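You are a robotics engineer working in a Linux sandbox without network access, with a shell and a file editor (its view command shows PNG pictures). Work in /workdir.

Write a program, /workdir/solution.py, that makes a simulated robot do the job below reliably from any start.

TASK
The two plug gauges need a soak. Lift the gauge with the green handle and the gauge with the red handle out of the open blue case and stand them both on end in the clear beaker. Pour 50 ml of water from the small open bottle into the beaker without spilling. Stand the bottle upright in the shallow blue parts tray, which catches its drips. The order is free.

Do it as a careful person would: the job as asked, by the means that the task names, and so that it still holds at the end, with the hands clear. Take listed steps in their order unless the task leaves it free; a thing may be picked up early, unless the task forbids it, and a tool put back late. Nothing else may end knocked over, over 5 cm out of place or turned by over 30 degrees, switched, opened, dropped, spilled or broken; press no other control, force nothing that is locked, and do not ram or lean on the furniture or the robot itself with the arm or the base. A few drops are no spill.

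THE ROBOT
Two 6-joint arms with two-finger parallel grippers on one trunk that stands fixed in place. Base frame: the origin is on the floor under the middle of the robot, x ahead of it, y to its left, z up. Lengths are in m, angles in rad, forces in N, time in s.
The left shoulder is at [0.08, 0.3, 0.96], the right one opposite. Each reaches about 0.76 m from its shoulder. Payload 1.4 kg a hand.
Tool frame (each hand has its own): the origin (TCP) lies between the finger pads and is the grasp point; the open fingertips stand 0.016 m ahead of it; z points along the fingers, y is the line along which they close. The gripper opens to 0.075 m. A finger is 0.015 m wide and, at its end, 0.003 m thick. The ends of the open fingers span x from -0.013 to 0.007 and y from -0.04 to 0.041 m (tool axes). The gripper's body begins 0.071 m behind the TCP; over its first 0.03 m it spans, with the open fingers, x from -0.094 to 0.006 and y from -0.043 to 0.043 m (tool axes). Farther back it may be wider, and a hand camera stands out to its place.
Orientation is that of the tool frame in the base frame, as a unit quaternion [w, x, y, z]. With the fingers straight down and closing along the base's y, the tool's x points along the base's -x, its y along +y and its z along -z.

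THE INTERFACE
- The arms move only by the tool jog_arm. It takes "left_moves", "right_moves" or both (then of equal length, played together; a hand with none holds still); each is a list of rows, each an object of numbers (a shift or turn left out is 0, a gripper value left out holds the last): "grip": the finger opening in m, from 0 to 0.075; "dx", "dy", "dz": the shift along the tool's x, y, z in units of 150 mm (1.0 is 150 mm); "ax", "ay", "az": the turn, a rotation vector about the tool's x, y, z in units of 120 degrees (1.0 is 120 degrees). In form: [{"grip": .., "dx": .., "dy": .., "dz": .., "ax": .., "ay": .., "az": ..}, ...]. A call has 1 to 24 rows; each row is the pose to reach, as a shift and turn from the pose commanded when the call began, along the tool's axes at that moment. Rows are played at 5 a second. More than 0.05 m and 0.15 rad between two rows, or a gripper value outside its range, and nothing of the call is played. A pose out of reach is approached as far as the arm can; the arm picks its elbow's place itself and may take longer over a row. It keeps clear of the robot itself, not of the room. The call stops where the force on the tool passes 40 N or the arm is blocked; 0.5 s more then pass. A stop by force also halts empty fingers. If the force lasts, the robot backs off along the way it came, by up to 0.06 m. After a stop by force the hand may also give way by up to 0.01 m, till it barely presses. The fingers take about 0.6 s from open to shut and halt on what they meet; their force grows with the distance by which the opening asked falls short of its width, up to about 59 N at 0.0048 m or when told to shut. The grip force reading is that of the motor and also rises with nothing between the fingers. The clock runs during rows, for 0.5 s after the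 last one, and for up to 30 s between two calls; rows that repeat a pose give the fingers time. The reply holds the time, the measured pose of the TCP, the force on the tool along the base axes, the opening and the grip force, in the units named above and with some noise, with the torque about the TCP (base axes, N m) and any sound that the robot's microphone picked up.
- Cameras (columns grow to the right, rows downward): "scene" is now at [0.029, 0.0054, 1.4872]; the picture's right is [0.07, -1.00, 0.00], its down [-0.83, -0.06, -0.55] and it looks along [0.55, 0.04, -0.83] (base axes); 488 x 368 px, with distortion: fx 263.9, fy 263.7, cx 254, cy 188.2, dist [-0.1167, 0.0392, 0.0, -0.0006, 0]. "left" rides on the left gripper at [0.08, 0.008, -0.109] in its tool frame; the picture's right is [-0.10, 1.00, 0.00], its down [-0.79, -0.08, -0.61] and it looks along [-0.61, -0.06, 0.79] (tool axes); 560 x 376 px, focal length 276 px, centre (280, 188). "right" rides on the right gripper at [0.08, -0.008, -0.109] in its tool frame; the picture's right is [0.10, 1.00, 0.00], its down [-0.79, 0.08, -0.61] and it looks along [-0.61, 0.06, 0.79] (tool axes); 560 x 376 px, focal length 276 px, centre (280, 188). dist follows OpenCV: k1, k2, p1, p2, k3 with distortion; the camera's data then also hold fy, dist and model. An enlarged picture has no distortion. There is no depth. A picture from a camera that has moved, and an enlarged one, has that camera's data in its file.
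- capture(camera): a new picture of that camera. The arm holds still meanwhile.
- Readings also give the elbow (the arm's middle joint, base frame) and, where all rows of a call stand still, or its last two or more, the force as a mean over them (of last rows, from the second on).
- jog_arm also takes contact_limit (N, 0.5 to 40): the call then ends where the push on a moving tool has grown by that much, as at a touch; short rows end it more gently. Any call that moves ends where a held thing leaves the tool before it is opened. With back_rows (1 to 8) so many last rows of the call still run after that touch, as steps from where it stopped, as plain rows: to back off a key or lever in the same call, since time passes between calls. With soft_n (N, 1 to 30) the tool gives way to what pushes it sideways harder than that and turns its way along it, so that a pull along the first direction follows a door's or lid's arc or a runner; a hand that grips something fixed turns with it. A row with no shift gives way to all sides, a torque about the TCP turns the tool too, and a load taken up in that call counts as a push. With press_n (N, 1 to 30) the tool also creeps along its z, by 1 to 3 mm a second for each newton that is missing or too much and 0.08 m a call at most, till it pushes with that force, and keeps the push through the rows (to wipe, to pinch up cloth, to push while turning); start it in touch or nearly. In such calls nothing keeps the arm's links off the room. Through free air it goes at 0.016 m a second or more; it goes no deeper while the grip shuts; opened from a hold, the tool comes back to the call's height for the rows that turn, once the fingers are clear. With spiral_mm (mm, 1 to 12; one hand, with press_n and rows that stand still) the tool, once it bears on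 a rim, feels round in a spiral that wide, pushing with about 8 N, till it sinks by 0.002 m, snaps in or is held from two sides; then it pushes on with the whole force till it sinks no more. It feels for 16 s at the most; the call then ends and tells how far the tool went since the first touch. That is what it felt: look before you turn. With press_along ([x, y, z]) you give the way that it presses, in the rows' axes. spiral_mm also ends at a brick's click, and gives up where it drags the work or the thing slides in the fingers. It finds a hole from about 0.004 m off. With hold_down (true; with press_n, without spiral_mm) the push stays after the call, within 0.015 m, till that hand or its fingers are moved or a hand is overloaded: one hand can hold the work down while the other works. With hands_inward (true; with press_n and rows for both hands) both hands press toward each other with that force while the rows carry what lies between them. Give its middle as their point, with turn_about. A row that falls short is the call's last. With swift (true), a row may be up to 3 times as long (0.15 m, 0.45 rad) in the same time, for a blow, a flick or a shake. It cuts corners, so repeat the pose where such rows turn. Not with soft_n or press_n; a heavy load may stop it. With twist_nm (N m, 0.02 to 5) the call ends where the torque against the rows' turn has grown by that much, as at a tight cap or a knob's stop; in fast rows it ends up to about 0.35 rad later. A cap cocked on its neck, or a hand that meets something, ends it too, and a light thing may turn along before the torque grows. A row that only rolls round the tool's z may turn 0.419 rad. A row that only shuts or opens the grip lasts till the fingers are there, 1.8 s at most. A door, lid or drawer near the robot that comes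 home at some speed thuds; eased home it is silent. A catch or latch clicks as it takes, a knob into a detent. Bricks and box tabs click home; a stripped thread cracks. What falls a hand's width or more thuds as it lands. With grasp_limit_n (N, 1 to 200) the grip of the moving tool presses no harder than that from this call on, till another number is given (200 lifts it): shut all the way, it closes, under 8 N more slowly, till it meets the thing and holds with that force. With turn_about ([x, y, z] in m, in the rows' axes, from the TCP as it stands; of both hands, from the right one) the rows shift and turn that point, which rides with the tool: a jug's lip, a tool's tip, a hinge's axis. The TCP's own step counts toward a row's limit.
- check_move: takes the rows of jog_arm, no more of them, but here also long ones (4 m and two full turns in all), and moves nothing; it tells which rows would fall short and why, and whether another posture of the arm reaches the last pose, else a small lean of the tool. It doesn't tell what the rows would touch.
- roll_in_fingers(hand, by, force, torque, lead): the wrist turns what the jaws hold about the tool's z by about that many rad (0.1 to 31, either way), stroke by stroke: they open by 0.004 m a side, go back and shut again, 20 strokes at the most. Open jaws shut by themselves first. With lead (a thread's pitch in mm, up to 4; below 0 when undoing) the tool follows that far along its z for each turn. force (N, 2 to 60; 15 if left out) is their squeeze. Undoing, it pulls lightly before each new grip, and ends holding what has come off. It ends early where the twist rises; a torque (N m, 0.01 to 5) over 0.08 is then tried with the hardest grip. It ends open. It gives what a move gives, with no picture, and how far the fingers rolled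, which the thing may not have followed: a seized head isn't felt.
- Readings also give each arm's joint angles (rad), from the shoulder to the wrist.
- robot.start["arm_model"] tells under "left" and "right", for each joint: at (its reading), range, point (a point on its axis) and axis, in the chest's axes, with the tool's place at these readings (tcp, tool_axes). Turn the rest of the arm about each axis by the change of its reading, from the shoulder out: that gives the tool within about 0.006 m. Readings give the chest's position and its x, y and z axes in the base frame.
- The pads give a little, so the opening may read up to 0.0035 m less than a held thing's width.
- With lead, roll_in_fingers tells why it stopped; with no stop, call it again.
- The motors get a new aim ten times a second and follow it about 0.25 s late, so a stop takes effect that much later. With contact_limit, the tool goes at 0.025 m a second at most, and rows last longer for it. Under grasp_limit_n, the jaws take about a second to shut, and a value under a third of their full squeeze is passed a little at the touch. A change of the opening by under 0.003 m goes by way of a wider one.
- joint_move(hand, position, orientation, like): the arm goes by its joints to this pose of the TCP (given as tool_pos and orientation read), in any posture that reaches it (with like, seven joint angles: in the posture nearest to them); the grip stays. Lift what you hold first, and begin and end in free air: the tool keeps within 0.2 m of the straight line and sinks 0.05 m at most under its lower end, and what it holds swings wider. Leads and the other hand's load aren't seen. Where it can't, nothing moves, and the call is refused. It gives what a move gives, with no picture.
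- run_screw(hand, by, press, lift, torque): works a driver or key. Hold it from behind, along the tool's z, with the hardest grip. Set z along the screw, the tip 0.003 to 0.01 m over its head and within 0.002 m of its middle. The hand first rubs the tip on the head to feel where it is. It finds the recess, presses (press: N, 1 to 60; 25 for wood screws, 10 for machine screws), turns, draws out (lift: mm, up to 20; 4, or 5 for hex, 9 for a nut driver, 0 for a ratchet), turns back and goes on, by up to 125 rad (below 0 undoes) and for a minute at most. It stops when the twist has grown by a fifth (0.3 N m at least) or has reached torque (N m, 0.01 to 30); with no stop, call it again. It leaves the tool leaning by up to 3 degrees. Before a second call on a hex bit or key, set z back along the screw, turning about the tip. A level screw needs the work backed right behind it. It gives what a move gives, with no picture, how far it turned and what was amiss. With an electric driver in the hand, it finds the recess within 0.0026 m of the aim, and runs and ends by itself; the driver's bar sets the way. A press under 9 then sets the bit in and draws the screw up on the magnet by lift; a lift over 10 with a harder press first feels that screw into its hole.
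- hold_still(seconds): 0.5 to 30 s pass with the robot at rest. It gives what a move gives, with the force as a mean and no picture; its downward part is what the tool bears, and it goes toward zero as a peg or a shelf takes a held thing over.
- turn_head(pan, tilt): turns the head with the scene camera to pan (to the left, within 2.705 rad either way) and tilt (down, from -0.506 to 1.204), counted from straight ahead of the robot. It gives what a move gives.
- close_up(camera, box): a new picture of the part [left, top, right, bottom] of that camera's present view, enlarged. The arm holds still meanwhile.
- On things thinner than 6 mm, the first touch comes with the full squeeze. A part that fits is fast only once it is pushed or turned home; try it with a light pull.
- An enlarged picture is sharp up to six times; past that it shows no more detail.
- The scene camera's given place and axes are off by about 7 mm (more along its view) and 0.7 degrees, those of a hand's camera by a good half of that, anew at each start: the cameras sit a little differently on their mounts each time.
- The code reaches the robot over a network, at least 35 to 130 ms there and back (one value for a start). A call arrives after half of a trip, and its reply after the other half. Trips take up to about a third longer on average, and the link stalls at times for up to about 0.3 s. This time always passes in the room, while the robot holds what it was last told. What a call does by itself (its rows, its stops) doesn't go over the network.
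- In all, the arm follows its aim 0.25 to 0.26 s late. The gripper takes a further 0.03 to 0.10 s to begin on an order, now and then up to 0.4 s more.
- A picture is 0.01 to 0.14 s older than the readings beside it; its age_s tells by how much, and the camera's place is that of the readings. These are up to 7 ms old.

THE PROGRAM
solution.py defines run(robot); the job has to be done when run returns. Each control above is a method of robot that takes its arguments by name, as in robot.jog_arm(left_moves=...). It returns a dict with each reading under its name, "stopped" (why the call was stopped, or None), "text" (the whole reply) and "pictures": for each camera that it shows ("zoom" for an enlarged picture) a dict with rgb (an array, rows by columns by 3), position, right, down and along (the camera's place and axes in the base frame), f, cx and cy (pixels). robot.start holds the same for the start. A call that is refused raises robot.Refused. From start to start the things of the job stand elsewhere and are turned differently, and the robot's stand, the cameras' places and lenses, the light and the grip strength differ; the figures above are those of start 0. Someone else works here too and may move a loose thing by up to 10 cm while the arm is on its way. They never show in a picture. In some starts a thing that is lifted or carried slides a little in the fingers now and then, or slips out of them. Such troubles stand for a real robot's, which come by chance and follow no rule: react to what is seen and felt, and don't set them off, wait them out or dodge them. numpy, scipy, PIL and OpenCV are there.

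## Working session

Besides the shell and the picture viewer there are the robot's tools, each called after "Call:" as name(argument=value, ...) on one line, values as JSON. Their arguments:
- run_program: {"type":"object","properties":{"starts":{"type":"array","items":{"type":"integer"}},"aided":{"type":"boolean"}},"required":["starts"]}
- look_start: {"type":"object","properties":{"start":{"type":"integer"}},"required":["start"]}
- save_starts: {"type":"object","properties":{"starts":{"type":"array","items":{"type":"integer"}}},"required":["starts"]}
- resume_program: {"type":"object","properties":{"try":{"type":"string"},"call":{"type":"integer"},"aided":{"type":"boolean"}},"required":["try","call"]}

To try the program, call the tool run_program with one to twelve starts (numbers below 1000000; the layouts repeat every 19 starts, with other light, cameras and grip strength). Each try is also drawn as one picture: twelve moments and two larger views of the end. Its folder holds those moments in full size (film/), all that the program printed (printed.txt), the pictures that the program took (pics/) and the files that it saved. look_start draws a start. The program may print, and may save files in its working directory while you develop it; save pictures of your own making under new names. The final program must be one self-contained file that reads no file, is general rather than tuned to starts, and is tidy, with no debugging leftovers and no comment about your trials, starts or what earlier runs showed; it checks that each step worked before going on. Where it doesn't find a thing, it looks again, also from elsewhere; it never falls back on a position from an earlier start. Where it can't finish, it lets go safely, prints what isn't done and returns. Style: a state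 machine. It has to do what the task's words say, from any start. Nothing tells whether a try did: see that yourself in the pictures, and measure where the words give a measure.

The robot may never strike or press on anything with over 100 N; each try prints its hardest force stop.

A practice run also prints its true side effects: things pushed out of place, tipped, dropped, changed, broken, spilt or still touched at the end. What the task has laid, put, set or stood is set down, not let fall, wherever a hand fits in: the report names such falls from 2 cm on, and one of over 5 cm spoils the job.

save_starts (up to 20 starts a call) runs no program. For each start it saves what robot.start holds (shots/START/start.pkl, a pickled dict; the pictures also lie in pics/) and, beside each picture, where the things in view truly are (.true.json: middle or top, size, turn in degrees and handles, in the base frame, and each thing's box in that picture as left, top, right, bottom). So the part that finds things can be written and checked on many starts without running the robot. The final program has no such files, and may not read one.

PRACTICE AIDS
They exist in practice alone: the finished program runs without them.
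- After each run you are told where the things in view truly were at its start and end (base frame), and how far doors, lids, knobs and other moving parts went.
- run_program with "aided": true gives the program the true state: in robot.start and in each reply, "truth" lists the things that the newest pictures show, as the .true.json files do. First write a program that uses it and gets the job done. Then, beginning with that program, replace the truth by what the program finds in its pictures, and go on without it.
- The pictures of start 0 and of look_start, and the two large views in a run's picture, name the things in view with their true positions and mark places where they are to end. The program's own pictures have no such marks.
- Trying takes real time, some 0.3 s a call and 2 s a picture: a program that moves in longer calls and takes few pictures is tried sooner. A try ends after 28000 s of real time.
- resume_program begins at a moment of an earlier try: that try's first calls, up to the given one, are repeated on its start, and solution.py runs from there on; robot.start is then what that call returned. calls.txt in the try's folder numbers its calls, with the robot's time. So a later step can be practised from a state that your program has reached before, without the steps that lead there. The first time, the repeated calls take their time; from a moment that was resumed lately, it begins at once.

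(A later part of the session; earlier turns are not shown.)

```bash
cd /workdir && sed -n 330,600p src/p5_job.py; cat src/dev.py; cat tools/lib.py; cat tools/lg.sh; cat src/x_side.py src/x_gauges.py
```

```text
            arm.creep(shifted(plan.middle, 0.006 * UP), plan.middle)
            slid, before = self.check_gauge(), arm.pose
            self.sight_rim(0.008)
            if not slid and np.linalg.norm(arm.pose.p - before.p) < 0.006:
                self.error_at_beaker, self.way_down = arm.error, plan.way_down
                return self.stand_gauge
        raise Setback("the gauge does not come to rest over its spot")

    def stand_gauge(self):
        """Lower the gauge to the beaker's floor and let it go."""
        arm, (*above, down) = self.right, self.way_down
        self.way_out = [above[0], *self.way_out]
        arm.creep(*above)
        if self.check_gauge():
            raise Setback("the gauge has slid in the fingers")
        arm.creep(down)
        if arm.pose.p[2] - down.p[2] > 0.007:
            raise Setback("the gauge did not go down into the beaker")
        self.feet[self.colour] = placed(GAUGE_FOOT, composed(arm.pose, self.held_gauge)) - self.layout.beaker.p
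        arm.set_gap(RELEASE_GAP)
        self.held_gauge = None
        self.link.wait(0.5)
        self.leave_beaker()
        return self.survey

    def grip_anew(self):
        print("The gauge sits badly in the fingers; it is laid down to be gripped anew.")
        self.leave_beaker()
        self.setbacks[self.task] += 1
        return self.lay_gauge if self.setbacks[self.task] < MOST_SETBACKS else self.survey

    def plan_stand(self, reserve):
        return plan_gauge_stand(self.right, self.layout, self.held_gauge, self.standing.values(), self.eye, reserve)

    # Looking.

    def unfinished(self):
        tasks = ["pour"] if self.ml < WANTED_ML - ML_TOLERANCE else []
        if not self.layout.bottle_in_tray():
            tasks.append("stand the bottle")
        return tasks + [f"stand the {colour} gauge" for colour in GAUGE_COLOURS if colour not in self.standing]

    def views(self):
        """Ever more pictures of the bench: from the head, its parts enlarged, with the head turned, from free hands."""
        for pan, tilt in HEAD_POSES:
            if self.head_pose != (pan, tilt):
                self.link.call("turn_head", pan=pan, tilt=tilt)
                self.head_pose, self.reference = (pan, tilt), None
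            self.bare_view = self.head.look()
            yield self.head, self.head.wide
            for y in (0.3, 0.0, -0.28) if (pan, tilt) == HEAD_POSES[0] else ():
                yield self.head, self.head.close_up(corners((0.36, 0.4, 0.1), standing((0.5, y))))
        for arm, held, y in ((self.left, self.held_bottle, 0.2), (self.right, self.held_gauge, -0.2)):
            if held is None:
                place = np.array([0.28, y, 1.03])
                arm.travel(Pose(place, pointing(arm.bearing(place), 85)), self.layout.obstacles())
                yield arm.camera, arm.camera.look()
                self.park(arm)

    def find_things(self, camera, view, found):
        """Add what a view shows to a layout. Returns the names of the things that it still lacks."""
        def closer(guesses, hull, fit, least):
            fits = []
            for guess in guesses[:4]:
                fits.append(fit(camera.close_up(placed(hull, guess)), guess))
                if fits[-1].share > least + 0.2:
                    break
            return best_of(fits, least)

        found.case = found.case or find_case(view)
        found.tray = found.tray or found.case and find_tray(view, found.case)
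        found.beaker = found.beaker or closer(spot_beakers(view), BEAKER_HULL, fit_rim, 0.48)
        if self.held_bottle is None:
            found.bottle = found.bottle or closer(spot_bottles(view), BOTTLE_HULL, fit_standing_bottle, 0.33)
        return [name for name, pose in vars(found).items() if pose is None and not (name == "bottle" and self.held_bottle)]

    def glance(self):
        """Make sure that none of the things in sight has been moved. An alarm that proved false is not raised again."""
        view, bodies = self.head.look(), []
        for arm in (self.left, self.right):
            bodies += [*arm.limbs(arm.q), placed(gripper_points(arm.gap), arm.pose)]
        if self.held_bottle is not None:
            bodies.append(placed(BOTTLE, composed(self.left.pose, self.held_bottle)))
        if self.held_gauge is not None:
            bodies.append(placed(GAUGE, composed(self.right.pose, self.held_gauge)))
        hidden = ndimage.binary_dilation(view.mask(*bodies), iterations=4)
        for name, (points, play) in self.layout.marks().items():
            place = points.mean(axis=0)
            false_before = flat_distance(self.alarms.get((self.task, name), UP), place) < 0.003
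            if not false_before and likeness(self.bare_view, view, view.mask(points), hidden, play) < 0.55:
                self.alarms[self.task, name] = place
                raise Setback(f"the {name} has been moved")

    def inspect_beaker(self):
        """See which gauges stand in the beaker, and read the water level as long as the pouring is not over."""
        beaker = self.layout.beaker
        view, self.bare_close_up = (self.head.close_up(placed(hull, beaker)) for hull in (BEAKER_HULL, OVER_BEAKER))
        poses = {colour: find_standing_gauge(view, colour, beaker, foot) for colour, foot in self.feet.items()}
        self.standing = {colour: pose for colour, pose in poses.items() if pose is not None}
        if self.standing or self.held_bottle is None and "pour" not in self.unfinished():
            return
        if self.reference is None or flat_distance(self.reference.rim.p, beaker.p) > 0.004:
            rim = refit_rim(view, beaker).pose
            self.reference = Reference(rim, self.ring_place(view) - rim.p, self.ml)
        else:
            ring = self.ring_place(view) - refit_rim(view, self.reference.rim).pose.p
            ml = self.reference.ml + self.ml_between(view, self.reference.ring, ring)
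            self.ml = ml if ml > ML_TOLERANCE else 0.0

    def ring_place(self, view):
        """Where the beaker's foot ring seems to lie; water shifts it."""
        beaker = self.layout.beaker
        fit = fit_foot_ring(view, shifted(beaker, self.ml * refraction(view, beaker)))
        if fit.share < 0.2 or flat_distance(fit.pose.p, beaker.p) > 0.01:
            raise Setback("the beaker's foot does not show where it was")
        return fit.pose.p

    def ml_between(self, view, ring_before, ring):
        step = refraction(view, self.layout.beaker)
        return float((ring - ring_before) @ step / (step @ step))

    def correct(self, arm, fit, most):
        """Correct an arm's readings by where its camera sees the beaker. Returns whether that fit could be trusted."""
        before = arm.error
        if fit.share > 0.42:
            arm.learn_error(fit.pose, self.layout.beaker)
        if np.linalg.norm(arm.error.p - before.p) > most:
            arm.error = before
        return arm.error is not before

    def sight_gauge(self):
        """Correct the right arm's readings by where the head sees its gauge. Returns the line of sight."""
        arm = self.right
        self.glance()
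        view, gauge = self.head.close_up(placed(OVER_BEAKER, self.layout.beaker)), composed(arm.pose, self.held_gauge)
        shift = spot_held_gauge(self.bare_close_up, view, self.colour, gauge)
        if shift is None:
            raise Setback("the head does not see the gauge over the beaker")
        arm.error = shifted(arm.error, shift)
        return gauge.p + shift - self.eye

    def sight_rim(self, within):
        """Correct the right arm's readings along the head's line of sight too. Returns whether the rim was seen."""
        sight, beaker = self.sight_gauge(), self.layout.beaker
        view = self.right.camera.close_up(placed(circle(0.04 + within / 2, RIM[2]), beaker))
        return self.correct(self.right, fit_near_rim(view, beaker, sight, within), within + 0.01)

    def check_bottle(self):
        """See how the bottle sits in the fingers. Returns whether it has slid."""
        arm, before = self.left, self.held_bottle
        if arm.gap < LEAST_BOTTLE_GAP:
            raise Setback("the bottle slipped out of the fingers")
        fit = fit_held_bottle(arm.camera.look(), composed(arm.pose, before))
        slide = (seen_from(arm.pose, fit.pose).p - before.p) @ before.R[:, 2]
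        if fit.share < 0.35 or abs(slide) < 0.003:
            return False
        self.held_bottle = shifted(before, slide * before.R[:, 2])
        return True

    def check_gauge(self):
        """See how the gauge sits in the fingers. Returns whether it has slid."""
        arm, before = self.right, self.held_gauge
        if arm.gap < LEAST_GAUGE_GAP:
            raise Setback("the gauge slipped out of the fingers")
        fit = fit_held_gauge(arm.camera.look(), self.colour, composed(arm.pose, before))
        if fit.share < 0.35:
            return False
        self.held_gauge = seen_from(arm.pose, fit.pose)
        return np.linalg.norm(placed(GAUGE_FOOT, self.held_gauge) - placed(GAUGE_FOOT, before)) > 0.004

    # Moves that several states share.

    def park(self, *arms):
        """Take hands out of the head camera's way, with what they hold."""
        for arm in arms:
            side = 1 if arm is self.left else -1
            goal, load = Pose(np.array([0.2, 0.48 * side, 1.03]), pointing(52 * side, 65)), ()
            if arm is self.left and self.held_bottle is not None:
                self.lift_bottle()
                arm.move(bottle_at(self.held_bottle, np.array([0.44, 0.36, CARRY_Z]), 0))
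                continue
            if arm is self.right and self.held_gauge is not None:
                goal, load = Pose(np.array([0.44, -0.38, 1.03]), pointing(-12, 50)), placed(GAUGE, self.held_gauge)
            if np.linalg.norm(arm.goal.p - goal.p) > 0.03:
                arm.rise(BENCH_Z + (0.18 if arm is self.left or len(load) else 0.13))
                arm.error = NO_ERROR
                arm.travel(goal, self.layout.obstacles(), load)

    def leave_beaker(self):
        """Take the right hand up out of the beaker, if it is in there."""
        way, self.way_out = [pose for pose in self.way_out if pose.p[2] > self.right.goal.p[2] + 0.004], []
        self.right.move(*way, step=0.008)

    def lift_bottle(self):
        """Bring the held bottle upright and up to where it clears everything."""
        arm = self.left
        bottle = composed(arm.goal, self.held_bottle)
        if bottle.p[2] < CARRY_Z - 0.01 or angle_between(bottle.R[:, 2], UP) > 5:
            arm.move(bottle_at(self.held_bottle, standing(bottle.p, z=CARRY_Z).p, heading_of(arm.goal.R[:, 2])))
            arm.settle(0.005)

    def set_bottle_down(self, place):
        arm = self.left
        heading = plan_bottle_stand(arm, self.layout, self.held_bottle, place, self.eye)
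        if heading is None:
            raise Setback("no way to set the bottle down is clear")
        self.lift_bottle()
        for height in (CARRY_Z - place[2], 0.035):
            arm.move(bottle_at(self.held_bottle, place + height * UP, heading), step=0.02)
            arm.settle(0.004)
            self.check_bottle()
            self.glance()
        arm.move(bottle_at(self.held_bottle, place + 0.012 * UP, heading), step=0.01)
        if not arm.lower_till_touch(0.05):
            raise Setback("the bottle met nothing")
        self.glance()
        arm.set_gap(WIDE_OPEN)
        self.held_bottle, self.layout.bottle = None, standing(place)
        arm.move(shifted(arm.goal, 0.02 * UP - 0.055 * level(heading)), step=0.012)

    def let_go(self, arm):
        """Park a hand; a thing that it still holds is first lowered onto whatever is below."""
        if arm is self.left and self.held_bottle is not None or arm is self.right and self.held_gauge is not None:
            self.park(arm)
            arm.lower_till_touch(0.25, step=0.005)
            arm.set_gap(WIDE_OPEN)
            if arm is self.left:
                self.held_bottle = None
            else:
                self.held_gauge = None
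            arm.move(shifted(arm.goal, 0.03 * UP - 0.06 * arm.goal.R[:, 2]), step=0.012)
        self.park(arm)


def run(robot):
    Job(robot).run()


# ---- development only
import pickle, time, traceback, functools
np.set_printoptions(precision=4,suppress=True,linewidth=200)
SHOTS=[]; TR={}; LOG=open('log.txt','w'); JOB=[None]
mm=lambda v:np.round(np.array(v,float)*1000,1)
def note(*a): print(f'[{len(SHOTS)} {JOB[0].link.readings["t"]:.0f}s]',*a,file=LOG,flush=True)
_call=Link.call
def call(self,name,**k):
    r=_call(self,name,**k)
    for t in r.get('truth',[]): TR[t['name']]=t
    if name in('capture','close_up'):
        pic=dict(list(r['pictures'].values())[0]); pic['rgb']=cv2.imencode('.png',pic['rgb'][...,::-1])[1].tobytes()
        j=JOB[0]; arm={'left':j.left,'right':j.right}.get(k['camera'])
        SHOTS.append(dict(tag=STATE[0],cam=k['camera'],zoom=name=='close_up',pic=pic,truth={t['name']:t for t in r.get('truth',[])},read={a:b for a,b in self.readings.items() if a not in('pictures','truth','text','arm_model')},
            misfit=arm and arm.camera.misfit.copy(),error=arm and tuple(arm.error),hb=j.held_bottle and tuple(j.held_bottle),hg=j.held_gauge and tuple(j.held_gauge),ml=j.ml,colour=j.colour,lay={a:b and tuple(b) for a,b in vars(j.layout).items()}))
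    elif 'sound' in r['text'].lower() and name!='x':
        note('SOUND',[l for l in r['text'].split('\n') if 'sound' in l.lower()])
    return r
Link.call=call
STATE=['']
def wrap(owner,name,after):
    f=getattr(owner,name) if owner else globals()[name]
    @functools.wraps(f)
    def g(*a,**k):
        r=f(*a,**k)
        try:
            t=after(r,*a,**k)
            if t is not None: note(name,t)
        except Exception as e: note(name,'note failed',repr(e))
        return r
    setattr(owner,name,g) if owner else globals().__setitem__(name,g)
def state(name):
    f=getattr(Job,name)
    def g(self):
        STATE[0]=name; note('==',name,self.task)
        try: return f(self)
        except Setback as e: note('SETBACK',e); raise
    setattr(Job,name,g)
for n in 'get_ready survey recover finish grip_bottle tip_bottle pour right_bottle stand_bottle carry_gauge aim_gauge grip_anew seek_gauge grip_gauge lay_gauge stand_gauge'.split(): state(n)
def hp(R): return f"{heading_of(R[:,2]):.0f}/{-math.degrees(math.asin(R[2,2])):.0f}"
def tc(n): return np.array(TR[n]['centre']) if n in TR else np.full(3,np.nan)
def scene_off(): return np.r_[(JOB[0].layout.beaker.p-axis())[:2],0]
def axis(): return tc('sample beaker')-0.002*level(TR['sample beaker']['yaw']+180) if 'sample beaker' in TR else np.full(3,np.nan)
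def tr(n): t=TR.get(n); return t and f"true tilt {t['tilt']} z {t['foot_top_z']} at {mm(tc(n)-axis())[:2]}"
wrap(None,'fit_fingertips',lambda r,v,gap,tool:f'{r and mm(relative(r.p,tool))}')
wrap(None,'fit_rim',lambda r,*a:f'{r.pose.p[:2]} {r.share:.2f}' if r.share<0.6 else None)
wrap(None,'fit_standing_bottle',lambda r,*a:f'{r.pose.p[:2]} {r.share:.2f}' if r.share<0.55 else None)
wrap(None,'fit_near_bottle',lambda r,v,g,w:f'{r and mm(placed(.07*UP,r)-placed(.07*UP,g))} {r and r.R[:,2]}')
wrap(None,'fit_held_bottle',lambda r,v,g:f'{mm((placed(.07*UP,r.pose)-placed(.07*UP,g))@JOB[0].left.pose.R)} {angle_between(r.pose.R[:,2],g.R[:,2]):.1f}deg {r.share:.2f} est-true {mm(placed(.07*UP,r.pose)-tc("small water bottle")-scene_off())} tilt {angle_between(r.pose.R[:,2],UP):.1f} {tr("small water bottle")}')
wrap(None,'fit_near_foot',lambda r,v,g:f'{r.share:.2f} el {90-angle_between(v.pose.p-g.p,g.R[:,2]):.0f}')
wrap(None,'fit_near_rim',lambda r,v,g,s,w:f'{r.share:.2f} el {90-angle_between(v.pose.p-placed(RIM[2]*UP,r.pose),r.pose.R[:,2]):.0f} rim off {mm(placed(RIM[2]*UP,r.pose)-placed(RIM[2]*UP,g))} tilt {np.degrees(r.pose.R[:2,2]).round(1)}')
wrap(Job,'sight_gauge',lambda r,j:f'{hp(j.right.pose.R)} error {mm(j.right.error.p)} est-true {held_err(j.right)}')
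wrap(Arm,'creep',lambda r,a,*p:f'off {mm(a.pose.p-p[-1].p)} lag {mm(a.pose.p-a.goal.p)} elbow {a.q[2]:.2f}')
def held_err(a):
    j=JOB[0]
    if a is j.right and j.held_gauge: return mm(placed([.013,0,0],composed(a.pose,j.held_gauge))-tc(j.colour+" plug gauge")-scene_off())
wrap(Arm,'learn_error',lambda r,a,*x:f'{a.side} {mm(a.error.p)} {np.degrees(turn_vector(a.error.R)).round(1)} scene off {mm(scene_off())} held est-true {held_err(a)}')
wrap(None,'fit_foot_ring',lambda r,v,g:f'{mm(r.pose.p-JOB[0].layout.beaker.p)[:2]} {r.share:.2f} ml before {JOB[0].ml:.1f}'+(f' tilt {angle_between(composed(JOB[0].left.pose,JOB[0].held_bottle).R[:,2],UP):.1f}' if JOB[0].held_bottle else ''))
wrap(None,'plan_pour',lambda r,*a:r and f'{r.toward} {r.skew} {mm(r.lifts)}')
wrap(None,'plan_bottle_grip',lambda r,*a:r and hp(r[2].R))
def stand_note(r,a,lay,h,st,*x):
    if STATE[0]=='seek_gauge': return
    if r is None: return 'None'
    d=r.way_down[-1]; P=placed(np.r_[gripper_points(.019)[gripper_points(.019)[:,2]>-.06],placed(GAUGE,h)],d)
    return f'{hp(d.R)} {hp(r.middle.R)[-3:]} {hp(r.high.R)[-3:]} score {mm(r.score)} room {mm(room_in_beaker(P-lay.beaker.p))} {[float(mm(room_from_gauge(o,P))) for o in st]} foot {mm((placed(GAUGE_FOOT,composed(d,h))-lay.beaker.p)@turn_about(UP,heading_of(d.R[:,2])))} lean {angle_between(d.R@h.R[:,0],-UP):.0f}'
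wrap(None,'plan_gauge_stand',stand_note)
wrap(None,'plan_slant',lambda r,*a:r)
wrap(None,'likeness',lambda r,*a:f'{r:.2f}' if r<0.75 else None)
wrap(None,'fit_lying_gauge',lambda r,v,c,g:f'{r.pose.p[:2]} {r.share:.2f} est-true {mm(r.pose.p-tc(c+" plug gauge"))}')
wrap(None,'fit_near_gauge',lambda r,v,c,g,w:f'{r and mm(r.p-g.p)} {r and round(heading_of(r.R[:,0]),1)}')
wrap(None,'fit_held_gauge',lambda r,v,c,g:f'{mm((r.pose.p-g.p)@g.R)} {angle_between(r.pose.R[:,0],g.R[:,0]):.1f}deg {r.share:.2f} end {mm(relative(placed([-.027,0,0],r.pose),JOB[0].right.pose))} slant {math.degrees(math.asin(r.pose.R[:,0]@JOB[0].right.pose.R[:,2])):.0f} est-true {mm(placed([.013,0,0],r.pose)-tc(c+" plug gauge")-scene_off())} lean {angle_between(r.pose.R[:,0],-UP):.0f} {tr(c+" plug gauge")}')
wrap(None,'find_standing_gauge',lambda r,v,c,b,f:r and f'{c} foot {mm(placed(GAUGE_FOOT,r)-b.p)} top {mm(placed([-.027,0,0],r)-b.p)} lean {angle_between(r.R[:,0],-UP):.0f} est-true {mm(placed([.013,0,0],r)-tc(c+" plug gauge")-scene_off())} {tr(c+" plug gauge")}')
wrap(Arm,'lower_till_touch',lambda r,a,*x:f'{r} at {a.pose.p} pressing {mm(a.pose.p-a.goal.p)}')
wrap(Arm,'set_gap',lambda r,a,*x,**k:f'{a.side} {a.gap} short {mm(a.pose.p-a.goal.p)} beaker {axis()[:2]}')
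wrap(Arm,'squeeze',lambda r,a,*x,**k:f'{a.side} {a.gap} short {mm(a.pose.p-a.goal.p)}')
wrap(Job,'inspect_beaker',lambda r,j:f'ml {j.ml:.1f} '+' '.join(f'{n} {p and p.p[:2].round(3)}' for n,p in vars(j.layout).items()))
def run(robot):
    j=JOB[0]=Job(robot)
    for t in robot.start.get('truth',[]): TR[t['name']]=t
    try:
        DEV(j); j.run()
    except Exception: traceback.print_exc(file=LOG); print('CRASH'); 
    finally: pickle.dump(SHOTS,open('shots.pkl','wb')); LOG.flush()
def DEV(j): pass
import sys,glob,pickle,json,os,time
def _load(*parts):
    src=''.join(open(f'/workdir/src/{p}.py').read() for p in parts)
    exec(compile(src,'parts','exec'),globals())
_load(*[os.path.basename(f)[:-3] for f in sorted(glob.glob('/workdir/src/p[0-9]_*.py'))])
np.set_printoptions(precision=4,suppress=True,linewidth=200)
def start_shot(k):
    s=pickle.load(open(f'/workdir/shots/{k}/start.pkl','rb'))
    t=json.load(open(glob.glob(f'/workdir/shots/{k}/pics/*scene*.true.json')[0]))
    return s,{x['name']:x for x in t['things']}
def shots(run):
    S=pickle.load(open(glob.glob(f'/workdir/runs/{run}/shots.pkl')[0],'rb')); T={}
    for s in S:
        T.update(s['truth']); s['all']=dict(T)
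        if isinstance(s['pic']['rgb'],bytes): s['pic']['rgb']=cv2.imdecode(np.frombuffer(s['pic']['rgb'],np.uint8),1)[...,::-1]
    return S
def foot(T,n): return np.array([*T[n]['centre'][:2],0.88])
def tool_of(s):
    r=s['read']; c=s['cam']; w,x,y,z=r[c+'_orientation']
    return Pose(np.array(r[c+'_tool_pos']),Rotation.from_quat([x,y,z,w]).as_matrix())
def draw(view,pts,col=(0,255,255),img=None,sc=1):
    if img is None: img=cv2.resize(np.clip(view.rgb[...,::-1],0,255).astype(np.uint8),None,fx=sc,fy=sc,interpolation=cv2.INTER_CUBIC).copy()
    for u,v in view.project(np.reshape(pts,(-1,3))):
        if abs(u)<5000 and abs(v)<5000: cv2.circle(img,(int(((u+.5)*sc-.5)*16),int(((v+.5)*sc-.5)*16)),12,col,-1,cv2.LINE_AA,4)
    return img
def mont(out,ims,cols,sc=1):
    ims=[cv2.resize(a,None,fx=sc,fy=sc,interpolation=cv2.INTER_AREA) for a in ims]
    H=max(a.shape[0] for a in ims);W=max(a.shape[1] for a in ims)
    M=np.zeros((-(-len(ims)//cols)*H,cols*W,3),np.uint8)
    for i,a in enumerate(ims): M[i//cols*H:i//cols*H+a.shape[0],i%cols*W:i%cols*W+a.shape[1]]=a if a.ndim==3 else a[...,None]
    cv2.imwrite(out,M)
def edges_of(view,image,outline,pose,reach,least):
    points,normals=np.hsplit(outline(view,pose),[3]); W=placed(points,pose); px=view.project(W)
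    st=np.arange(-reach-3,reach+3.1,.25); s=px[:,None]+normals[:,None]*st[:,None]
    val=ndimage.map_coordinates(image,[s[...,1],s[...,0]],order=1,mode='nearest')
    f=-14*ndimage.gaussian_filter1d(val,4,axis=1,order=1,mode='nearest'); f[:,abs(st)>reach]=0
    b=np.argmax(f*(1-.4*abs(st)/reach),1); ok=(f.max(1)>least)&view.shows(W,2)
    return W[ok],normals[ok],(px+normals*st[b][:,None])[ok]
def beaker_axis(T):
    b=T['sample beaker']; return foot(T,'sample beaker')-0.002*level(b['yaw']+180)
def pnp(view,T,init=None,use='KBTCG'):
    import copy
    r,g,b=cv2.split(np.log(cv2.GaussianBlur(view.rgb,(0,0),.6)+8)); tint=np.clip(np.minimum((g-r)/.12-.35,(b-g)/.05+2.5),0,1)
    C=foot(T,'red plug gauge')+[.028,0,0] if 'blue gauge case' not in T else foot(T,'blue gauge case')
    M=[]
    if 'K' in use: M+=[(-view.shade(),band_outline(FOOT_RING),standing(beaker_axis(T)),.1)]
    if 'B' in use: M+=[(view.paint('label'),label_outline,standing(foot(T,'small water bottle')),.3)]
    if 'T' in use and 'blue parts tray' in T: M+=[(tint,silhouette(TRAY),standing(foot(T,'blue parts tray'),T['blue parts tray']['yaw']),.3)]
    if 'C' in use: M+=[(view.paint('case'),silhouette(corners(CASE_SIZE,CASE_BOX)),standing(C),.3)]
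    if 'G' in use: M+=[(view.paint(c),silhouette(HANDLE),Pose(np.array(T[c+' plug gauge']['centre'])+[0,.012,0],turn_about(UP,-90)),.3) for c in('red','green')]
    M=[m for m in M if relative(m[2].p,view.pose)[2]>0.08]
    v=copy.copy(view); p0=view.pose; x=np.zeros(6) if init is None else np.r_[0,0,0,init]
    def setp(x): v.pose=Pose(p0.p+x[:3],turn(x[3:])@p0.R)
    for reach in (14,8,5,3,2):
        setp(x); E=[edges_of(v,im,o,p,reach,l) for im,o,p,l in M]; W,N,P=(np.concatenate(e) for e in zip(*E))
        def res(x): setp(x); return np.r_[((v.project(W)-P)*N).sum(1)/max(reach/4,.7),x[:3]/.02]
        x=least_squares(res,x,loss='cauchy',x_scale=.01).x
    r=res(x); return v,x,(abs(r)<2).sum(),np.concatenate([placed(o(v,p)[:,:3],p) for im,o,p,l in M])
class FakeRobot:
    Refused=RuntimeError
    def __init__(s,start): s.start=start
def fake(k):
    s,T=start_shot(k); link=Link(FakeRobot(s)); lay=Layout()
    if k==3: T['blue parts tray']['yaw']=T['blue parts tray']['yaw']
    lay.case=standing(foot(T,'red plug gauge')+[.028,0,0]); lay.beaker=standing(foot(T,'sample beaker')); lay.bottle=standing(foot(T,'small water bottle')); lay.tray=standing(foot(T,'blue parts tray'),T['blue parts tray']['yaw'])
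    return s,T,Arm(link,'left'),Arm(link,'right'),lay
def hp(R): return f"{heading_of(R[:,2]):.0f}/{-math.degrees(math.asin(R[2,2])):.0f}"
def hv(s):
    v=View(s['pic']); tool=tool_of(s); err=Pose(*s['error']); true=Pose(tool.p+err.p,err.R@tool.R)
    v.pose=composed(true,shifted(seen_from(tool,v.pose),s['misfit'])); return v,true
def lay_of(s):
    lay=Layout()
    for k,p in s['lay'].items(): setattr(lay,k,p and Pose(*p))
    return lay
#!/bin/bash
# short log of runs
for d in "$@"; do for r in /workdir/runs/$d; do echo "#### $r"; grep -v "fit_rim\|fit_foot_ring\|fit_standing_bottle\|fit_held_bottle\|== survey\|fit_fingertips\|== right_b\|== pour\|== tip_b" $r/log.txt | sed 's/ stand the//; s/ gauge$//; s/case \[.*//' | cut -c1-${W:-175}; done; done
_sb=Job.stand_bottle
def stand_bottle(self):
    r=_sb(self)
    self.park(self.left); arm=self.right; arm.error=self.error_at_beaker; b=self.layout.beaker
    for sw in (-35,35):
        h=arm.bearing(b.p)+sw; R=pointing(h,38)
        pose=Pose(b.p+0.035*UP-0.17*level(h)-R@[.08,0,-.109],R)
        if self.layout.obstacles().clearance(placed(gripper_points(.021),pose))<0.004 or arm.ease(pose,shifted(pose,.1*UP))<0: note('no side',sw); continue
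        arm.travel(shifted(pose,.1*UP),self.layout.obstacles()); arm.move(pose); arm.settle(); STATE[0]='side'
        arm.camera.look(); arm.camera.close_up(placed(np.r_[circle(.04),circle(.04,.06)],b)); arm.rise(1.08)
    return r
def DEV(j):
    j.setbacks['pour']=j.setbacks['stand the bottle']=99
```

```bash
cd /workdir && ls runs | tail -12; W=200 tools/lg.sh 021_start18 | head -60
```

```text
018_start1
018_start18
018_start4
019_start1
019_start4
020_start1
020_start4
021_start1
021_start10
021_start13
021_start18
021_start4
#### /workdir/runs/021_start18
[0 0s] == get_ready look round
[0 3s] set_gap left 0.0599 short [-1.  -0.7 -0.5] beaker [0.5514 0.0631]
[1 4s] set_gap left 0.0203 short [-0.7 -0.8 -1.2] beaker [0.5514 0.0631]
[2 9s] set_gap right 0.0601 short [ 0.7  0.1 -0.6] beaker [0.5514 0.0631]
[3 10s] set_gap right 0.0198 short [ 0.8  0.  -0.6] beaker [0.5514 0.0631]
[9 18s] inspect_beaker ml 0.0 
[9 18s] == seek_gauge red
[11 18s] fit_lying_gauge [ 0.488  -0.1381] 0.97 est-true [-3.  11.9 -0. ]
[11 18s] plan_slant 34
[11 18s] == grip_gauge red
[13 35s] fit_near_gauge [21.5 20.  -0.8] -85.0
[14 38s] fit_near_gauge [ 2.8 -1.6 -1.9] -85.3
[14 46s] lower_till_touch True at [ 0.5138 -0.1357  0.8983] pressing [0.  0.9 7.8]
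[14 48s] squeeze right 0.0138 short [-0.7  1.4  7.4]
[15 49s] fit_held_gauge [ 3.3  0.  -0.5] 0.8deg 0.88 end [40.7  0.8  9. ] slant 0 est-true [ 6.  -2.3 -0.7] lean 90 true tilt 33 z [0.915, 0.935] at [ -41.4 -195.1]
[15 49s] == lay_gauge red
[16 58s] fit_held_gauge [-3.2  0.   0.6] 0.0deg 0.68 end [43.9  0.2  9. ] slant 0 est-true [ 9.1 -2.7 -3.5] lean 92 true tilt 16 z [1.012, 1.037] at [-130.4 -350.1]
[17 67s] lower_till_touch True at [ 0.423  -0.2867  0.8957] pressing [ 0.2 -0.1  5.7]
[17 68s] set_gap right 0.0288 short [0.5 0.3 3.1] beaker [0.5514 0.0631]
[17 70s] == grip_gauge red
[18 78s] fit_near_gauge [-2.2 11.2  9.7] 78.7
[19 80s] fit_near_gauge [0.4 1.5 8.9] 78.8
[19 86s] lower_till_touch True at [ 0.413 -0.321  0.898] pressing [ 1.1 -0.5  6. ]
[19 88s] squeeze right 0.0135 short [0.2 0.8 5.6]
[20 89s] fit_held_gauge [-1.1 -0.   1.1] 0.5deg 0.64 end [-2.1  1.4  8.2] slant 34 est-true [ 5.2 11.8  3.9] lean 91 true tilt 30 z [0.911, 0.931] at [-130.4 -351.1]
[20 89s] == carry_gauge red
[20 89s] plan_gauge_stand 48/34 /34 /22 score 16.4 room 6.2 [] foot [16.  -0.1 12. ] lean 0
[21 98s] fit_held_gauge [-0.6  0.  -1.6] 0.7deg 0.45 end [-2.6  0.1  7.8] slant 34 est-true [ 17.5  -7.9 -15.3] lean 12 true tilt 101 z [1.02, 1.103] at [-22.4  -0.1]
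[23 98s] sight_gauge 48/22 error [-1.6 11.1 -0.7] est-true [ 15.8   3.1 -15. ]
[23 98s] plan_gauge_stand 48/34 /34 /22 score 17.0 room 6.8 [] foot [16.  -0.2 12. ] lean 0
[23 101s] creep off [ 0.3 -0.2 -9.5] lag [-0.1 -0.9 -5.5] elbow 1.37
[25 101s] sight_gauge 48/23 error [-3.6 13.1 -2.6] est-true [ 14.5   3.4 -16.6]
[25 107s] creep off [ 0.9 -2.4  4.1] lag [ 0.4 -2.2  0.4] elbow 1.11
[25 107s] == aim_gauge red
[26 107s] fit_held_gauge [0.1 0.  0.6] 1.2deg 0.57 end [-2.5  0.1  7.9] slant 34 est-true [ 10.4   4.  -13.3] lean 1 true tilt 91 z [0.95, 1.031] at [-10.4  -6.1]
[28 107s] sight_gauge 48/35 error [-1.4 10.3 -0.8] est-true [ 12.6   1.2 -11.5]
[29 107s] fit_near_rim 0.88 el 15 rim off [ 11.9   1.6 -12.2] tilt [1.  3.6]
[29 107s] learn_error right [-14.3   5.   10.3] [ 3.6 -1.   0. ] scene off [-5.4 -1.   0. ] held est-true [ 0.5 -1.4  0.2]
[29 107s] plan_gauge_stand 48/34 /29 /22 score 16.7 room 6.8 [] foot [16. -0. 12.] lean 0
[29 112s] creep off [-0.8 -0.  -3. ] lag [-0.5 -2.1 -1.7] elbow 1.07
[30 112s] fit_held_gauge [-3.4  0.  -0.1] 0.1deg 0.49 end [-5.3 -0.1  6. ] slant 34 est-true [ 0.5 -0.2  2.9] lean 4 true tilt 93 z [0.935, 1.016] at [6.6 8.9]
[32 112s] sight_gauge 48/30 error [-16.1   5.3   8.6] est-true [-1.3  0.1  1.1]
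[33 112s] fit_near_rim 0.84 el 10 rim off [-0.5  0.8 -1.6] tilt [0.4 0. ]
[33 112s] learn_error right [-15.9   4.5  10.2] [ 3.7 -1.5  0. ] scene off [-5.4 -1.   0. ] held est-true [-0.8 -0.7  2.8]
[33 112s] == stand_gauge red
[33 118s] creep off [-1.1 -0.  -1. ] lag [-1.4 -2.1 -0.6] elbow 0.91
[34 118s] fit_held_gauge [ 3.   0.  -0.6] 0.4deg 0.75 end [-2.8 -0.5  7.7] slant 34 est-true [-0.8 -1.   2.3] lean 1 true tilt 89 z [0.901, 0.981] at [10.6 11.9]
[34 120s] creep off [-0.6  0.2 -0.8] lag [-1.9 -1.9 -1.4] elbow 0.97
[34 120s] set_gap right 0.0186 short [-1.  -1.9 -0.2] beaker [0.5514 0.0631]
[39 132s] find_standing_gauge red foot [ 6.4 10.1  5. ] top [11.3 11.3 84.8] lean 4 est-true [-1.7 -2.2  0.9] true tilt 90 z [0.884, 0.964] at [10.6 12.9]
[39 132s] inspect_beaker ml 0.0 
[39 132s] == seek_gauge green
[41 132s] fit_lying_gauge [ 0.539  -0.1382] 0.86 est-true [-3.  11.8 -0. ]
[41 132s] fit_lying_gauge [ 0.6904 -0.0528] 0.44 est-true [148.4  97.2  -0. ]
[41 132s] plan_slant 34
[41 132s] == grip_gauge green
[43 149s] fit_near_gauge [ 0.9 -1.6 -4.1] -86.7
[43 155s] lower_till_touch True at [ 0.5424 -0.1396  0.9094] pressing [ 4.7  2.4 10. ]
[43 157s] squeeze right 0.0001 short [4.6 2.5 9.7]
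```

```bash
cd /workdir && W=200 tools/lg.sh 021_start10 | tail -75
```

```text
[18 90s] squeeze right 0.0136 short [ 2.9 -0.9  8.5]
[19 91s] fit_held_gauge [ 2.1 -0.  -0.9] 2.3deg 0.89 end [ 0.6  0.2 10. ] slant 34 est-true [-4.   4.9  5.4] lean 90 true tilt 30 z [0.908, 0.928] at [-109.9 -380.2]
[19 91s] == carry_gauge red
[19 91s] plan_gauge_stand 39/34 /29 /22 score 16.4 room 6.7 [] foot [16.  -0.4 12. ] lean 0
[20 100s] fit_held_gauge [-1.4  0.  -0.7] 0.0deg 0.47 end [-0.6 -0.4  9.2] slant 34 est-true [-10.6  13.5  17.7] lean 11 true tilt 99 z [0.978, 1.06] at [  2.1 -19.2]
[22 100s] sight_gauge 39/23 error [ -5.9 -15.3  -9. ] est-true [-16.5  -1.8   8.8]
[22 100s] plan_gauge_stand 39/31 /26 /19 score 14.8 room 8.3 [] foot [16.  -0.4 16. ] lean 3
[22 104s] creep off [ 1.8 -2.6  7.2] lag [ 0.2 -2.2  0.7] elbow 1.05
[24 104s] sight_gauge 39/19 error [ -4.4 -14.8  -7.2] est-true [-16.2  -2.2  10.5]
[24 109s] creep off [-1.1  0.4  9.4] lag [-1.  -1.6  1. ] elbow 1.02
[24 109s] == aim_gauge red
[25 109s] fit_held_gauge [-0.7 -0.  -0.3] 0.0deg 0.60 end [-1.2 -0.6  8.8] slant 34 est-true [-14.7  -1.   11.3] lean 8 true tilt 96 z [0.938, 1.02] at [ 9.1 -2.2]
[26 109s] likeness 0.74
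[27 109s] sight_gauge 39/26 error [ -5.8 -16.1  -8.8] est-true [-16.1  -2.3   9.6]
[28 109s] fit_near_rim 0.67 el 12 rim off [-14.2  -0.4   8.7] tilt [-1.6 -2.2]
[28 109s] learn_error right [  9.7 -13.8 -17. ] [-2.2  1.6  0. ] scene off [ 2.9 -9.   0. ] held est-true [-1.7 -1.6  0.9]
[28 109s] plan_gauge_stand 39/34 /29 /22 score 16.1 room 6.5 [] foot [16.  -0.4 12. ] lean 0
[28 114s] creep off [ 0.3  0.2 -2.6] lag [ 0.1 -2.5 -1.4] elbow 0.93
[29 114s] fit_held_gauge [-0.3  0.   0.8] 0.3deg 0.55 end [-1.4  0.1  8.7] slant 34 est-true [-1.7 -0.3  1.5] lean 5 true tilt 95 z [0.932, 1.013] at [11.1  8.8]
[31 114s] sight_gauge 39/29 error [  9.4 -14.8 -17.5] est-true [-2.  -1.3  1. ]
[32 114s] fit_near_rim 0.66 el 10 rim off [-1.2  0.  -0.1] tilt [ 1.1 -0.1]
[32 114s] learn_error right [  9.7 -14.7 -17.3] [-2.4  0.5 -0. ] scene off [ 2.9 -9.   0. ] held est-true [-0.8 -1.3  1.3]
[32 114s] == stand_gauge red
[32 119s] creep off [-0.1 -1.3 -9.5] lag [-0.6 -2.  -8.9] elbow 0.73
[33 119s] fit_held_gauge [ 1.4 -0.  -0.2] 0.4deg 0.94 end [-0.2 -0.4  9.4] slant 34 est-true [ 2.  -2.3  1.2] lean 2 true tilt 88 z [0.892, 0.972] at [ 9.1 10.8]
[33 120s] creep off [ 0.2 -0.1 -5.9] lag [ -0.4  -2.1 -14.8] elbow 0.77
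[33 122s] set_gap right 0.0185 short [ -0.2  -1.2 -13.4] beaker [0.5749 0.0932]
[38 133s] find_standing_gauge red foot [ 3.7 11.4  5. ] top [11.3 11.3 84.6] lean 5 est-true [-0.6 -0.4  0.8] true tilt 90 z [0.884, 0.964] at [ 8.1 11.8]
[38 133s] inspect_beaker ml 0.0 
[38 133s] == seek_gauge green
[40 133s] fit_lying_gauge [ 0.5923 -0.0949] 0.59 est-true [ 1.3  5.1 -0. ]
[40 133s] plan_slant 34
[40 133s] == grip_gauge green
[42 152s] fit_near_gauge [ 2.7 12.8  9.2] -89.5
[43 155s] fit_near_gauge [-0.4  1.   8.8] -90.9
[43 159s] lower_till_touch True at [ 0.5881 -0.082   0.9136] pressing [-0.   1.   9.5]
[43 160s] squeeze right 0.012 short [0.3 0.7 8.2]
[44 162s] fit_held_gauge [-0.4  0.  -1.3] 0.6deg 0.59 end [29.4  1.1  9.6] slant 0 est-true [-2.9 15.  13.9] lean 90 true tilt 24 z [0.905, 0.925] at [  17.1 -193.2]
[44 162s] == lay_gauge green
[45 171s] fit_held_gauge [-0.9  0.   1.6] 1.0deg 0.46 end [30.2 -0.1  9.6] slant 0 est-true [-1.5  6.7  8.8] lean 92 true tilt 4 z [0.999, 1.017] at [-113.9 -379.2]
[46 177s] lower_till_touch True at [ 0.46   -0.2974  0.9022] pressing [-1.7  0.5  2.6]
[46 179s] set_gap right 0.029 short [-2.   1.   0.6] beaker [0.5749 0.0932]
[46 180s] == grip_gauge green
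[47 191s] fit_near_gauge [ 4.  -3.4  6.4] 81.3
[47 199s] lower_till_touch True at [ 0.4585 -0.3344  0.8977] pressing [0.6 0.2 8.7]
[47 200s] squeeze right 0.0136 short [2.  0.1 8.4]
[48 202s] fit_held_gauge [ 0.3  0.  -0.4] 2.1deg 0.95 end [-0.9  0.6  9. ] slant 34 est-true [-4.2  5.7  5.2] lean 90 true tilt 30 z [0.908, 0.928] at [-109.9 -381.2]
[48 202s] == carry_gauge green
[48 202s] plan_gauge_stand 39/34 /29 /22 score 12.7 room 4.0 [4.8] foot [-5.9  3.1 16. ] lean 0
[49 211s] fit_held_gauge [-1.  -0.  -0.2] 0.8deg 0.62 end [-1.8  0.2  8.4] slant 34 est-true [-1.1 -2.6  0.1] lean 10 true tilt 98 z [0.996, 1.078] at [-15.9  -5.2]
[51 211s] sight_gauge 39/24 error [  6.7 -10.7 -20.2] est-true [-4.1  1.4 -2.7]
[51 211s] plan_gauge_stand 38/34 /29 /22 score 11.8 room 4.5 [3.6] foot [-4.   0.1 16. ] lean 0
[51 215s] creep off [0.4 0.1 7.2] lag [-2.2 -0.5  1.7] elbow 1.04
[53 215s] sight_gauge 38/22 error [  8.1  -9.4 -18.4] est-true [-2.3 -0.1 -2.1]
[53 220s] creep off [ 0.3 -0.2 10.5] lag [-1.7 -0.6  2.2] elbow 1.03
[53 220s] == aim_gauge green
[54 220s] fit_held_gauge [ 0.1  0.  -0.4] 0.5deg 0.62 end [-1.7 -0.4  8.4] slant 34 est-true [-0.7  1.3 -1.9] lean 5 true tilt 93 z [0.95, 1.031] at [-4.9 -6.2]
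[56 220s] sight_gauge 39/29 error [  8.9 -10.8 -17.7] est-true [ 0.2 -0.1 -1.2]
[57 220s] fit_near_rim 0.76 el 15 rim off [ 2.5  1.4 -0.7] tilt [-1.  -0.3]
[57 220s] learn_error right [  7.5 -11.9 -16.7] [-2.7  1.5 -0. ] scene off [ 2.9 -9.   0. ] held est-true [-2.1 -1.4 -0.3]
[57 220s] plan_gauge_stand 38/34 /34 /22 score 12.3 room 3.7 [5.1] foot [-4. -3. 16.] lean 0
[57 226s] creep off [ 0.5 -0.2 -3.7] lag [-1.6 -2.  -0.9] elbow 0.87
[58 226s] fit_held_gauge [-0.2 -0.   0.3] 0.1deg 0.71 end [-1.9 -0.1  8.3] slant 34 est-true [-2.4  1.9  0.1] lean 1 true tilt 90 z [0.928, 1.008] at [ 1.1 -7.2]
[60 226s] sight_gauge 38/35 error [  8.9 -13.2 -15.4] est-true [-0.9  0.7  1.4]
[61 226s] fit_near_rim 0.64 el 13 rim off [-2.9  0.5  2.7] tilt [-0.9 -1.6]
[61 226s] learn_error right [ 12.4 -12.6 -17.8] [-4.3  2.4 -0. ] scene off [ 2.9 -9.   0. ] held est-true [ 1.9 -0.  -1.2]
[61 226s] == stand_gauge green
[61 230s] creep off [-0.4  1.2  0.9] lag [-2.6 -0.3 -5.9] elbow 1.04
[62 230s] fit_held_gauge [-0.7 -0.  -0.5] 0.3deg 0.76 end [-2.4 -0.8  7.9] slant 34 est-true [ 1.8 -0.1 -0.4] lean 1 true tilt 91 z [0.91, 0.99] at [-3.9 -4.2]
[62 232s] creep off [0.2 0.4 1.8] lag [-2.4  0.1 -4.1] elbow 1.10
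[62 233s] set_gap right 0.0185 short [-1.9  0.6 -2.6] beaker [0.5749 0.0932]
[67 244s] find_standing_gauge red foot [ 6.6 14.6  5. ] top [ 8.  13.9 85. ] lean 1 est-true [-0.7  2.4  1. ] true tilt 90 z [0.884, 0.964] at [ 8.1 11.8]
[67 244s] find_standing_gauge green foot [-7.9 -1.5  5. ] top [-6.  0. 85.] lean 2 est-true [-4.  -0.5  1. ] true tilt 90 z [0.884, 0.964] at [-2.9 -0.2]
[67 244s] inspect_beaker ml 0.0 
[67 244s] == finish look round
```

```bash
cd /workdir && W=200 tools/lg.sh 021_start18 | sed -n 60,85p; sed -n 1,400p runs/021_start18/calls.txt | grep -n -i "jog\|capture" | sed -n 95,135p | cut -c1-200
```

```text
[43 157s] squeeze right 0.0001 short [4.6 2.5 9.7]
[43 158s] set_gap right 0.0293 short [4.4 2.6 9.6] beaker [0.5514 0.0631]
[43 158s] SETBACK the fingers missed the gauge's handle
[43 158s] == recover green
[48 165s] find_standing_gauge red foot [ 6.4 10.1  5. ] top [11.3 11.3 84.8] lean 4 est-true [-1.7 -2.2  0.9] true tilt 90 z [0.884, 0.964] at [10.6 12.9]
[48 165s] inspect_beaker ml 0.0 
[48 165s] == seek_gauge green
[50 165s] fit_lying_gauge [ 0.539  -0.1383] 0.86 est-true [-3.  11.7 -0. ]
[50 165s] fit_lying_gauge [ 0.6904 -0.0528] 0.44 est-true [148.4  97.2  -0. ]
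[50 165s] plan_slant 34
[50 165s] == grip_gauge green
[52 180s] fit_near_gauge [ 0.6 -1.6 -4.9] -86.9
[52 191s] lower_till_touch True at [ 0.5391 -0.1418  0.8974] pressing [ 1.7  0.2 13. ]
[52 192s] squeeze right 0.013 short [ 3.8  0.4 11.5]
[53 194s] fit_held_gauge [-0.7  0.  -0.5] 0.6deg 0.80 end [29.7  0.2  9.1] slant 0 est-true [ 6.1 -1.3 -2.1] lean 90 true tilt 26 z [0.917, 0.937] at [ -13.4 -214.1]
[53 194s] == lay_gauge green
[54 203s] fit_held_gauge [-2.5  0.   1. ] 0.7deg 0.71 end [32.2 -0.5  9.1] slant 0 est-true [ 8.2 -0.8 -2.4] lean 92 true tilt 5 z [1.016, 1.038] at [-129.4 -350.1]
[55 212s] lower_till_touch True at [ 0.4234 -0.2987  0.8975] pressing [ 2.4 -1.3  7.4]
[55 214s] set_gap right 0.0292 short [ 2.3 -1.   4.7] beaker [0.5514 0.0631]
[55 215s] == grip_gauge green
[56 224s] fit_near_gauge [-0.8 11.4  8.3] 80.9
[57 224s] fit_near_gauge [0.6 0.9 8.9] 81.2
[57 231s] lower_till_touch True at [ 0.4198 -0.3233  0.8985] pressing [ 2.  -1.4  6.5]
[57 233s] squeeze right 0.0135 short [1.6 0.5 6. ]
[58 234s] fit_held_gauge [-0.4 -0.   0.9] 0.3deg 0.78 end [-1.5  1.1  8.5] slant 34 est-true [ 5.7 11.4  4.2] lean 90 true tilt 30 z [0.911, 0.931] at [-125.4 -352.1]
[58 234s] == carry_gauge green
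113:113 144.7 s capture
114:114 146.3 s jog_arm
115:115 147.0 s jog_arm
116:116 147.8 s jog_arm
117:117 148.6 s jog_arm
118:118 148.7 s capture
119:119 149.6 s jog_arm
120:120 151.1 s jog_arm
121:121 152.0 s jog_arm
122:122 153.0 s jog_arm
123:123 154.0 s jog_arm
124:124 155.0 s jog_arm
125:125 156.9 s jog_arm
126:126 157.9 s jog_arm
128:128 160.1 s jog_arm
129:129 164.6 s jog_arm
130:130 164.7 s capture
135:135 168.7 s capture
137:137 176.1 s jog_arm
138:138 176.1 s capture
139:139 177.7 s jog_arm
140:140 178.7 s jog_arm
141:141 179.5 s jog_arm
142:142 180.3 s jog_arm
143:143 180.3 s capture
144:144 181.3 s jog_arm
145:145 182.3 s jog_arm
146:146 183.2 s jog_arm
147:147 184.2 s jog_arm
148:148 185.2 s jog_arm
149:149 186.1 s jog_arm
150:150 187.1 s jog_arm
151:151 188.1 s jog_arm
152:152 189.0 s jog_arm
153:153 190.0 s jog_arm
154:154 190.9 s jog_arm
155:155 192.5 s jog_arm
156:156 194.1 s jog_arm
157:157 194.1 s capture
158:158 195.7 s jog_arm
159:159 201.2 s jog_arm
```

```bash
cd /workdir && grep -n "SETBACK\|SOUND" runs/01[4-9]*/log.txt runs/02*/log.txt | cut -c1-220; sed -n 1,60p runs/017_start4/log.txt | cut -c1-220
```

```text
runs/015_start13/log.txt:34:[20 115s] SETBACK the hand's camera does not see the beaker where it was
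runs/015_start4/log.txt:19:[13 54s] SETBACK the right arm stopped short: stopped in row 4 (right hand): the held thing left the tool; the commanded pose is now the measured one
runs/015_start4/log.txt:47:[29 154s] SETBACK the hand's camera does not see the beaker where it was
runs/015_start4/log.txt:57:[35 175s] SETBACK the hand's camera does not see the beaker where it was
runs/015_start4/log.txt:71:[44 211s] SETBACK the gauge did not go down into the beaker
runs/015_start4/log.txt:95:[73 276s] SETBACK not found: beaker
runs/015_start4/log.txt:119:[102 338s] SETBACK not found: beaker
runs/015_start4/log.txt:143:[131 401s] SETBACK not found: beaker
runs/015_start4/log.txt:167:[160 466s] SETBACK not found: beaker
runs/015_start4/log.txt:191:[189 528s] SETBACK not found: beaker
runs/015_start4/log.txt:215:[218 590s] SETBACK not found: beaker
runs/016_start10/log.txt:61:[45 221s] SETBACK the gauge slipped out of the fingers
runs/016_start10/log.txt:64:[45 223s] SETBACK the right arm stopped short: stopped in row 1 (right hand): the held thing left the tool; the commanded pose is now the measured one
runs/016_start4/log.txt:16:[13 43s] SETBACK the gauge is not where it was
runs/016_start4/log.txt:73:[56 256s] SETBACK the right arm stopped short: stopped in row 2 (right hand): the held thing left the tool; the commanded pose is now the measured one
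runs/017_start4/log.txt:11:[9 80s] SETBACK the bottle slipped out of the fingers
runs/017_start4/log.txt:15:[19 112s] SETBACK not found: bottle
runs/017_start4/log.txt:18:[28 137s] SETBACK not found: bottle
runs/017_start4/log.txt:21:[37 163s] SETBACK not found: bottle
runs/017_start4/log.txt:24:[46 189s] SETBACK not found: bottle
runs/017_start4/log.txt:28:[56 216s] SETBACK not found: bottle
runs/017_start4/log.txt:32:[66 243s] SETBACK not found: bottle
runs/021_start1/log.txt:91:[60 231s] SETBACK the head does not see the gauge over the beaker
runs/021_start18/log.txt:66:[43 158s] SETBACK the fingers missed the gauge's handle
runs/021_start4/log.txt:28:[18 89s] SETBACK the right arm stopped short: stopped in row 4 (right hand): the held thing left the tool; the commanded pose is now the measured one
runs/021_start4/log.txt:44:[29 124s] SETBACK the right arm stopped short: stopped in row 2 (right hand): the held thing left the tool; the commanded pose is now the measured one
runs/021_start4/log.txt:93:[64 224s] SETBACK the right arm stopped short: stopped in row 3 (right hand): the held thing left the tool; the commanded pose is now the measured one
[0 42s] == recover look round
[0 43s] == survey look round
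[5 55s] fit_foot_ring [-1.1  0.9] 1.00 ml before 0.0
[5 55s] inspect_beaker ml 0.0 case [ 0.576 -0.179] tray [0.459 0.157] bottle [0.612 0.151] beaker [0.61  0.046]
[5 55s] == grip_bottle pour
[5 55s] plan_bottle_grip -55/24
[7 66s] fit_near_bottle [  8.2 -29.9   3.9] [0.0046 0.0224 0.9997]
[8 70s] fit_near_bottle [  5.5 -20.5   7.9] [0.0005 0.0373 0.9993]
[9 74s] fit_near_bottle [ 0.8 -3.2 -1.9] [0.0127 0.0284 0.9995]
[9 78s] set_gap left 0.0464 short [ 1.4 -0.7  3.3] beaker [0.6115 0.0276]
[9 80s] SETBACK the bottle slipped out of the fingers
[9 80s] == recover pour
[9 82s] == survey look round
[19 108s] fit_standing_bottle [0.4673 0.5122] 0.00
[19 112s] SETBACK not found: bottle
[19 112s] == recover look round
[19 113s] == survey look round
[28 137s] SETBACK not found: bottle
[28 137s] == recover look round
[28 138s] == survey look round
[37 163s] SETBACK not found: bottle
[37 163s] == recover look round
[37 164s] == survey look round
[46 189s] SETBACK not found: bottle
[46 189s] == recover look round
[46 190s] == survey look round
[49 191s] fit_standing_bottle [0.5049 0.5508] 0.00
[56 216s] SETBACK not found: bottle
[56 216s] == recover look round
[56 217s] == survey look round
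[64 226s] fit_standing_bottle [0.5004 0.5531] 0.00
[66 243s] SETBACK not found: bottle
[66 243s] == finish look round
```

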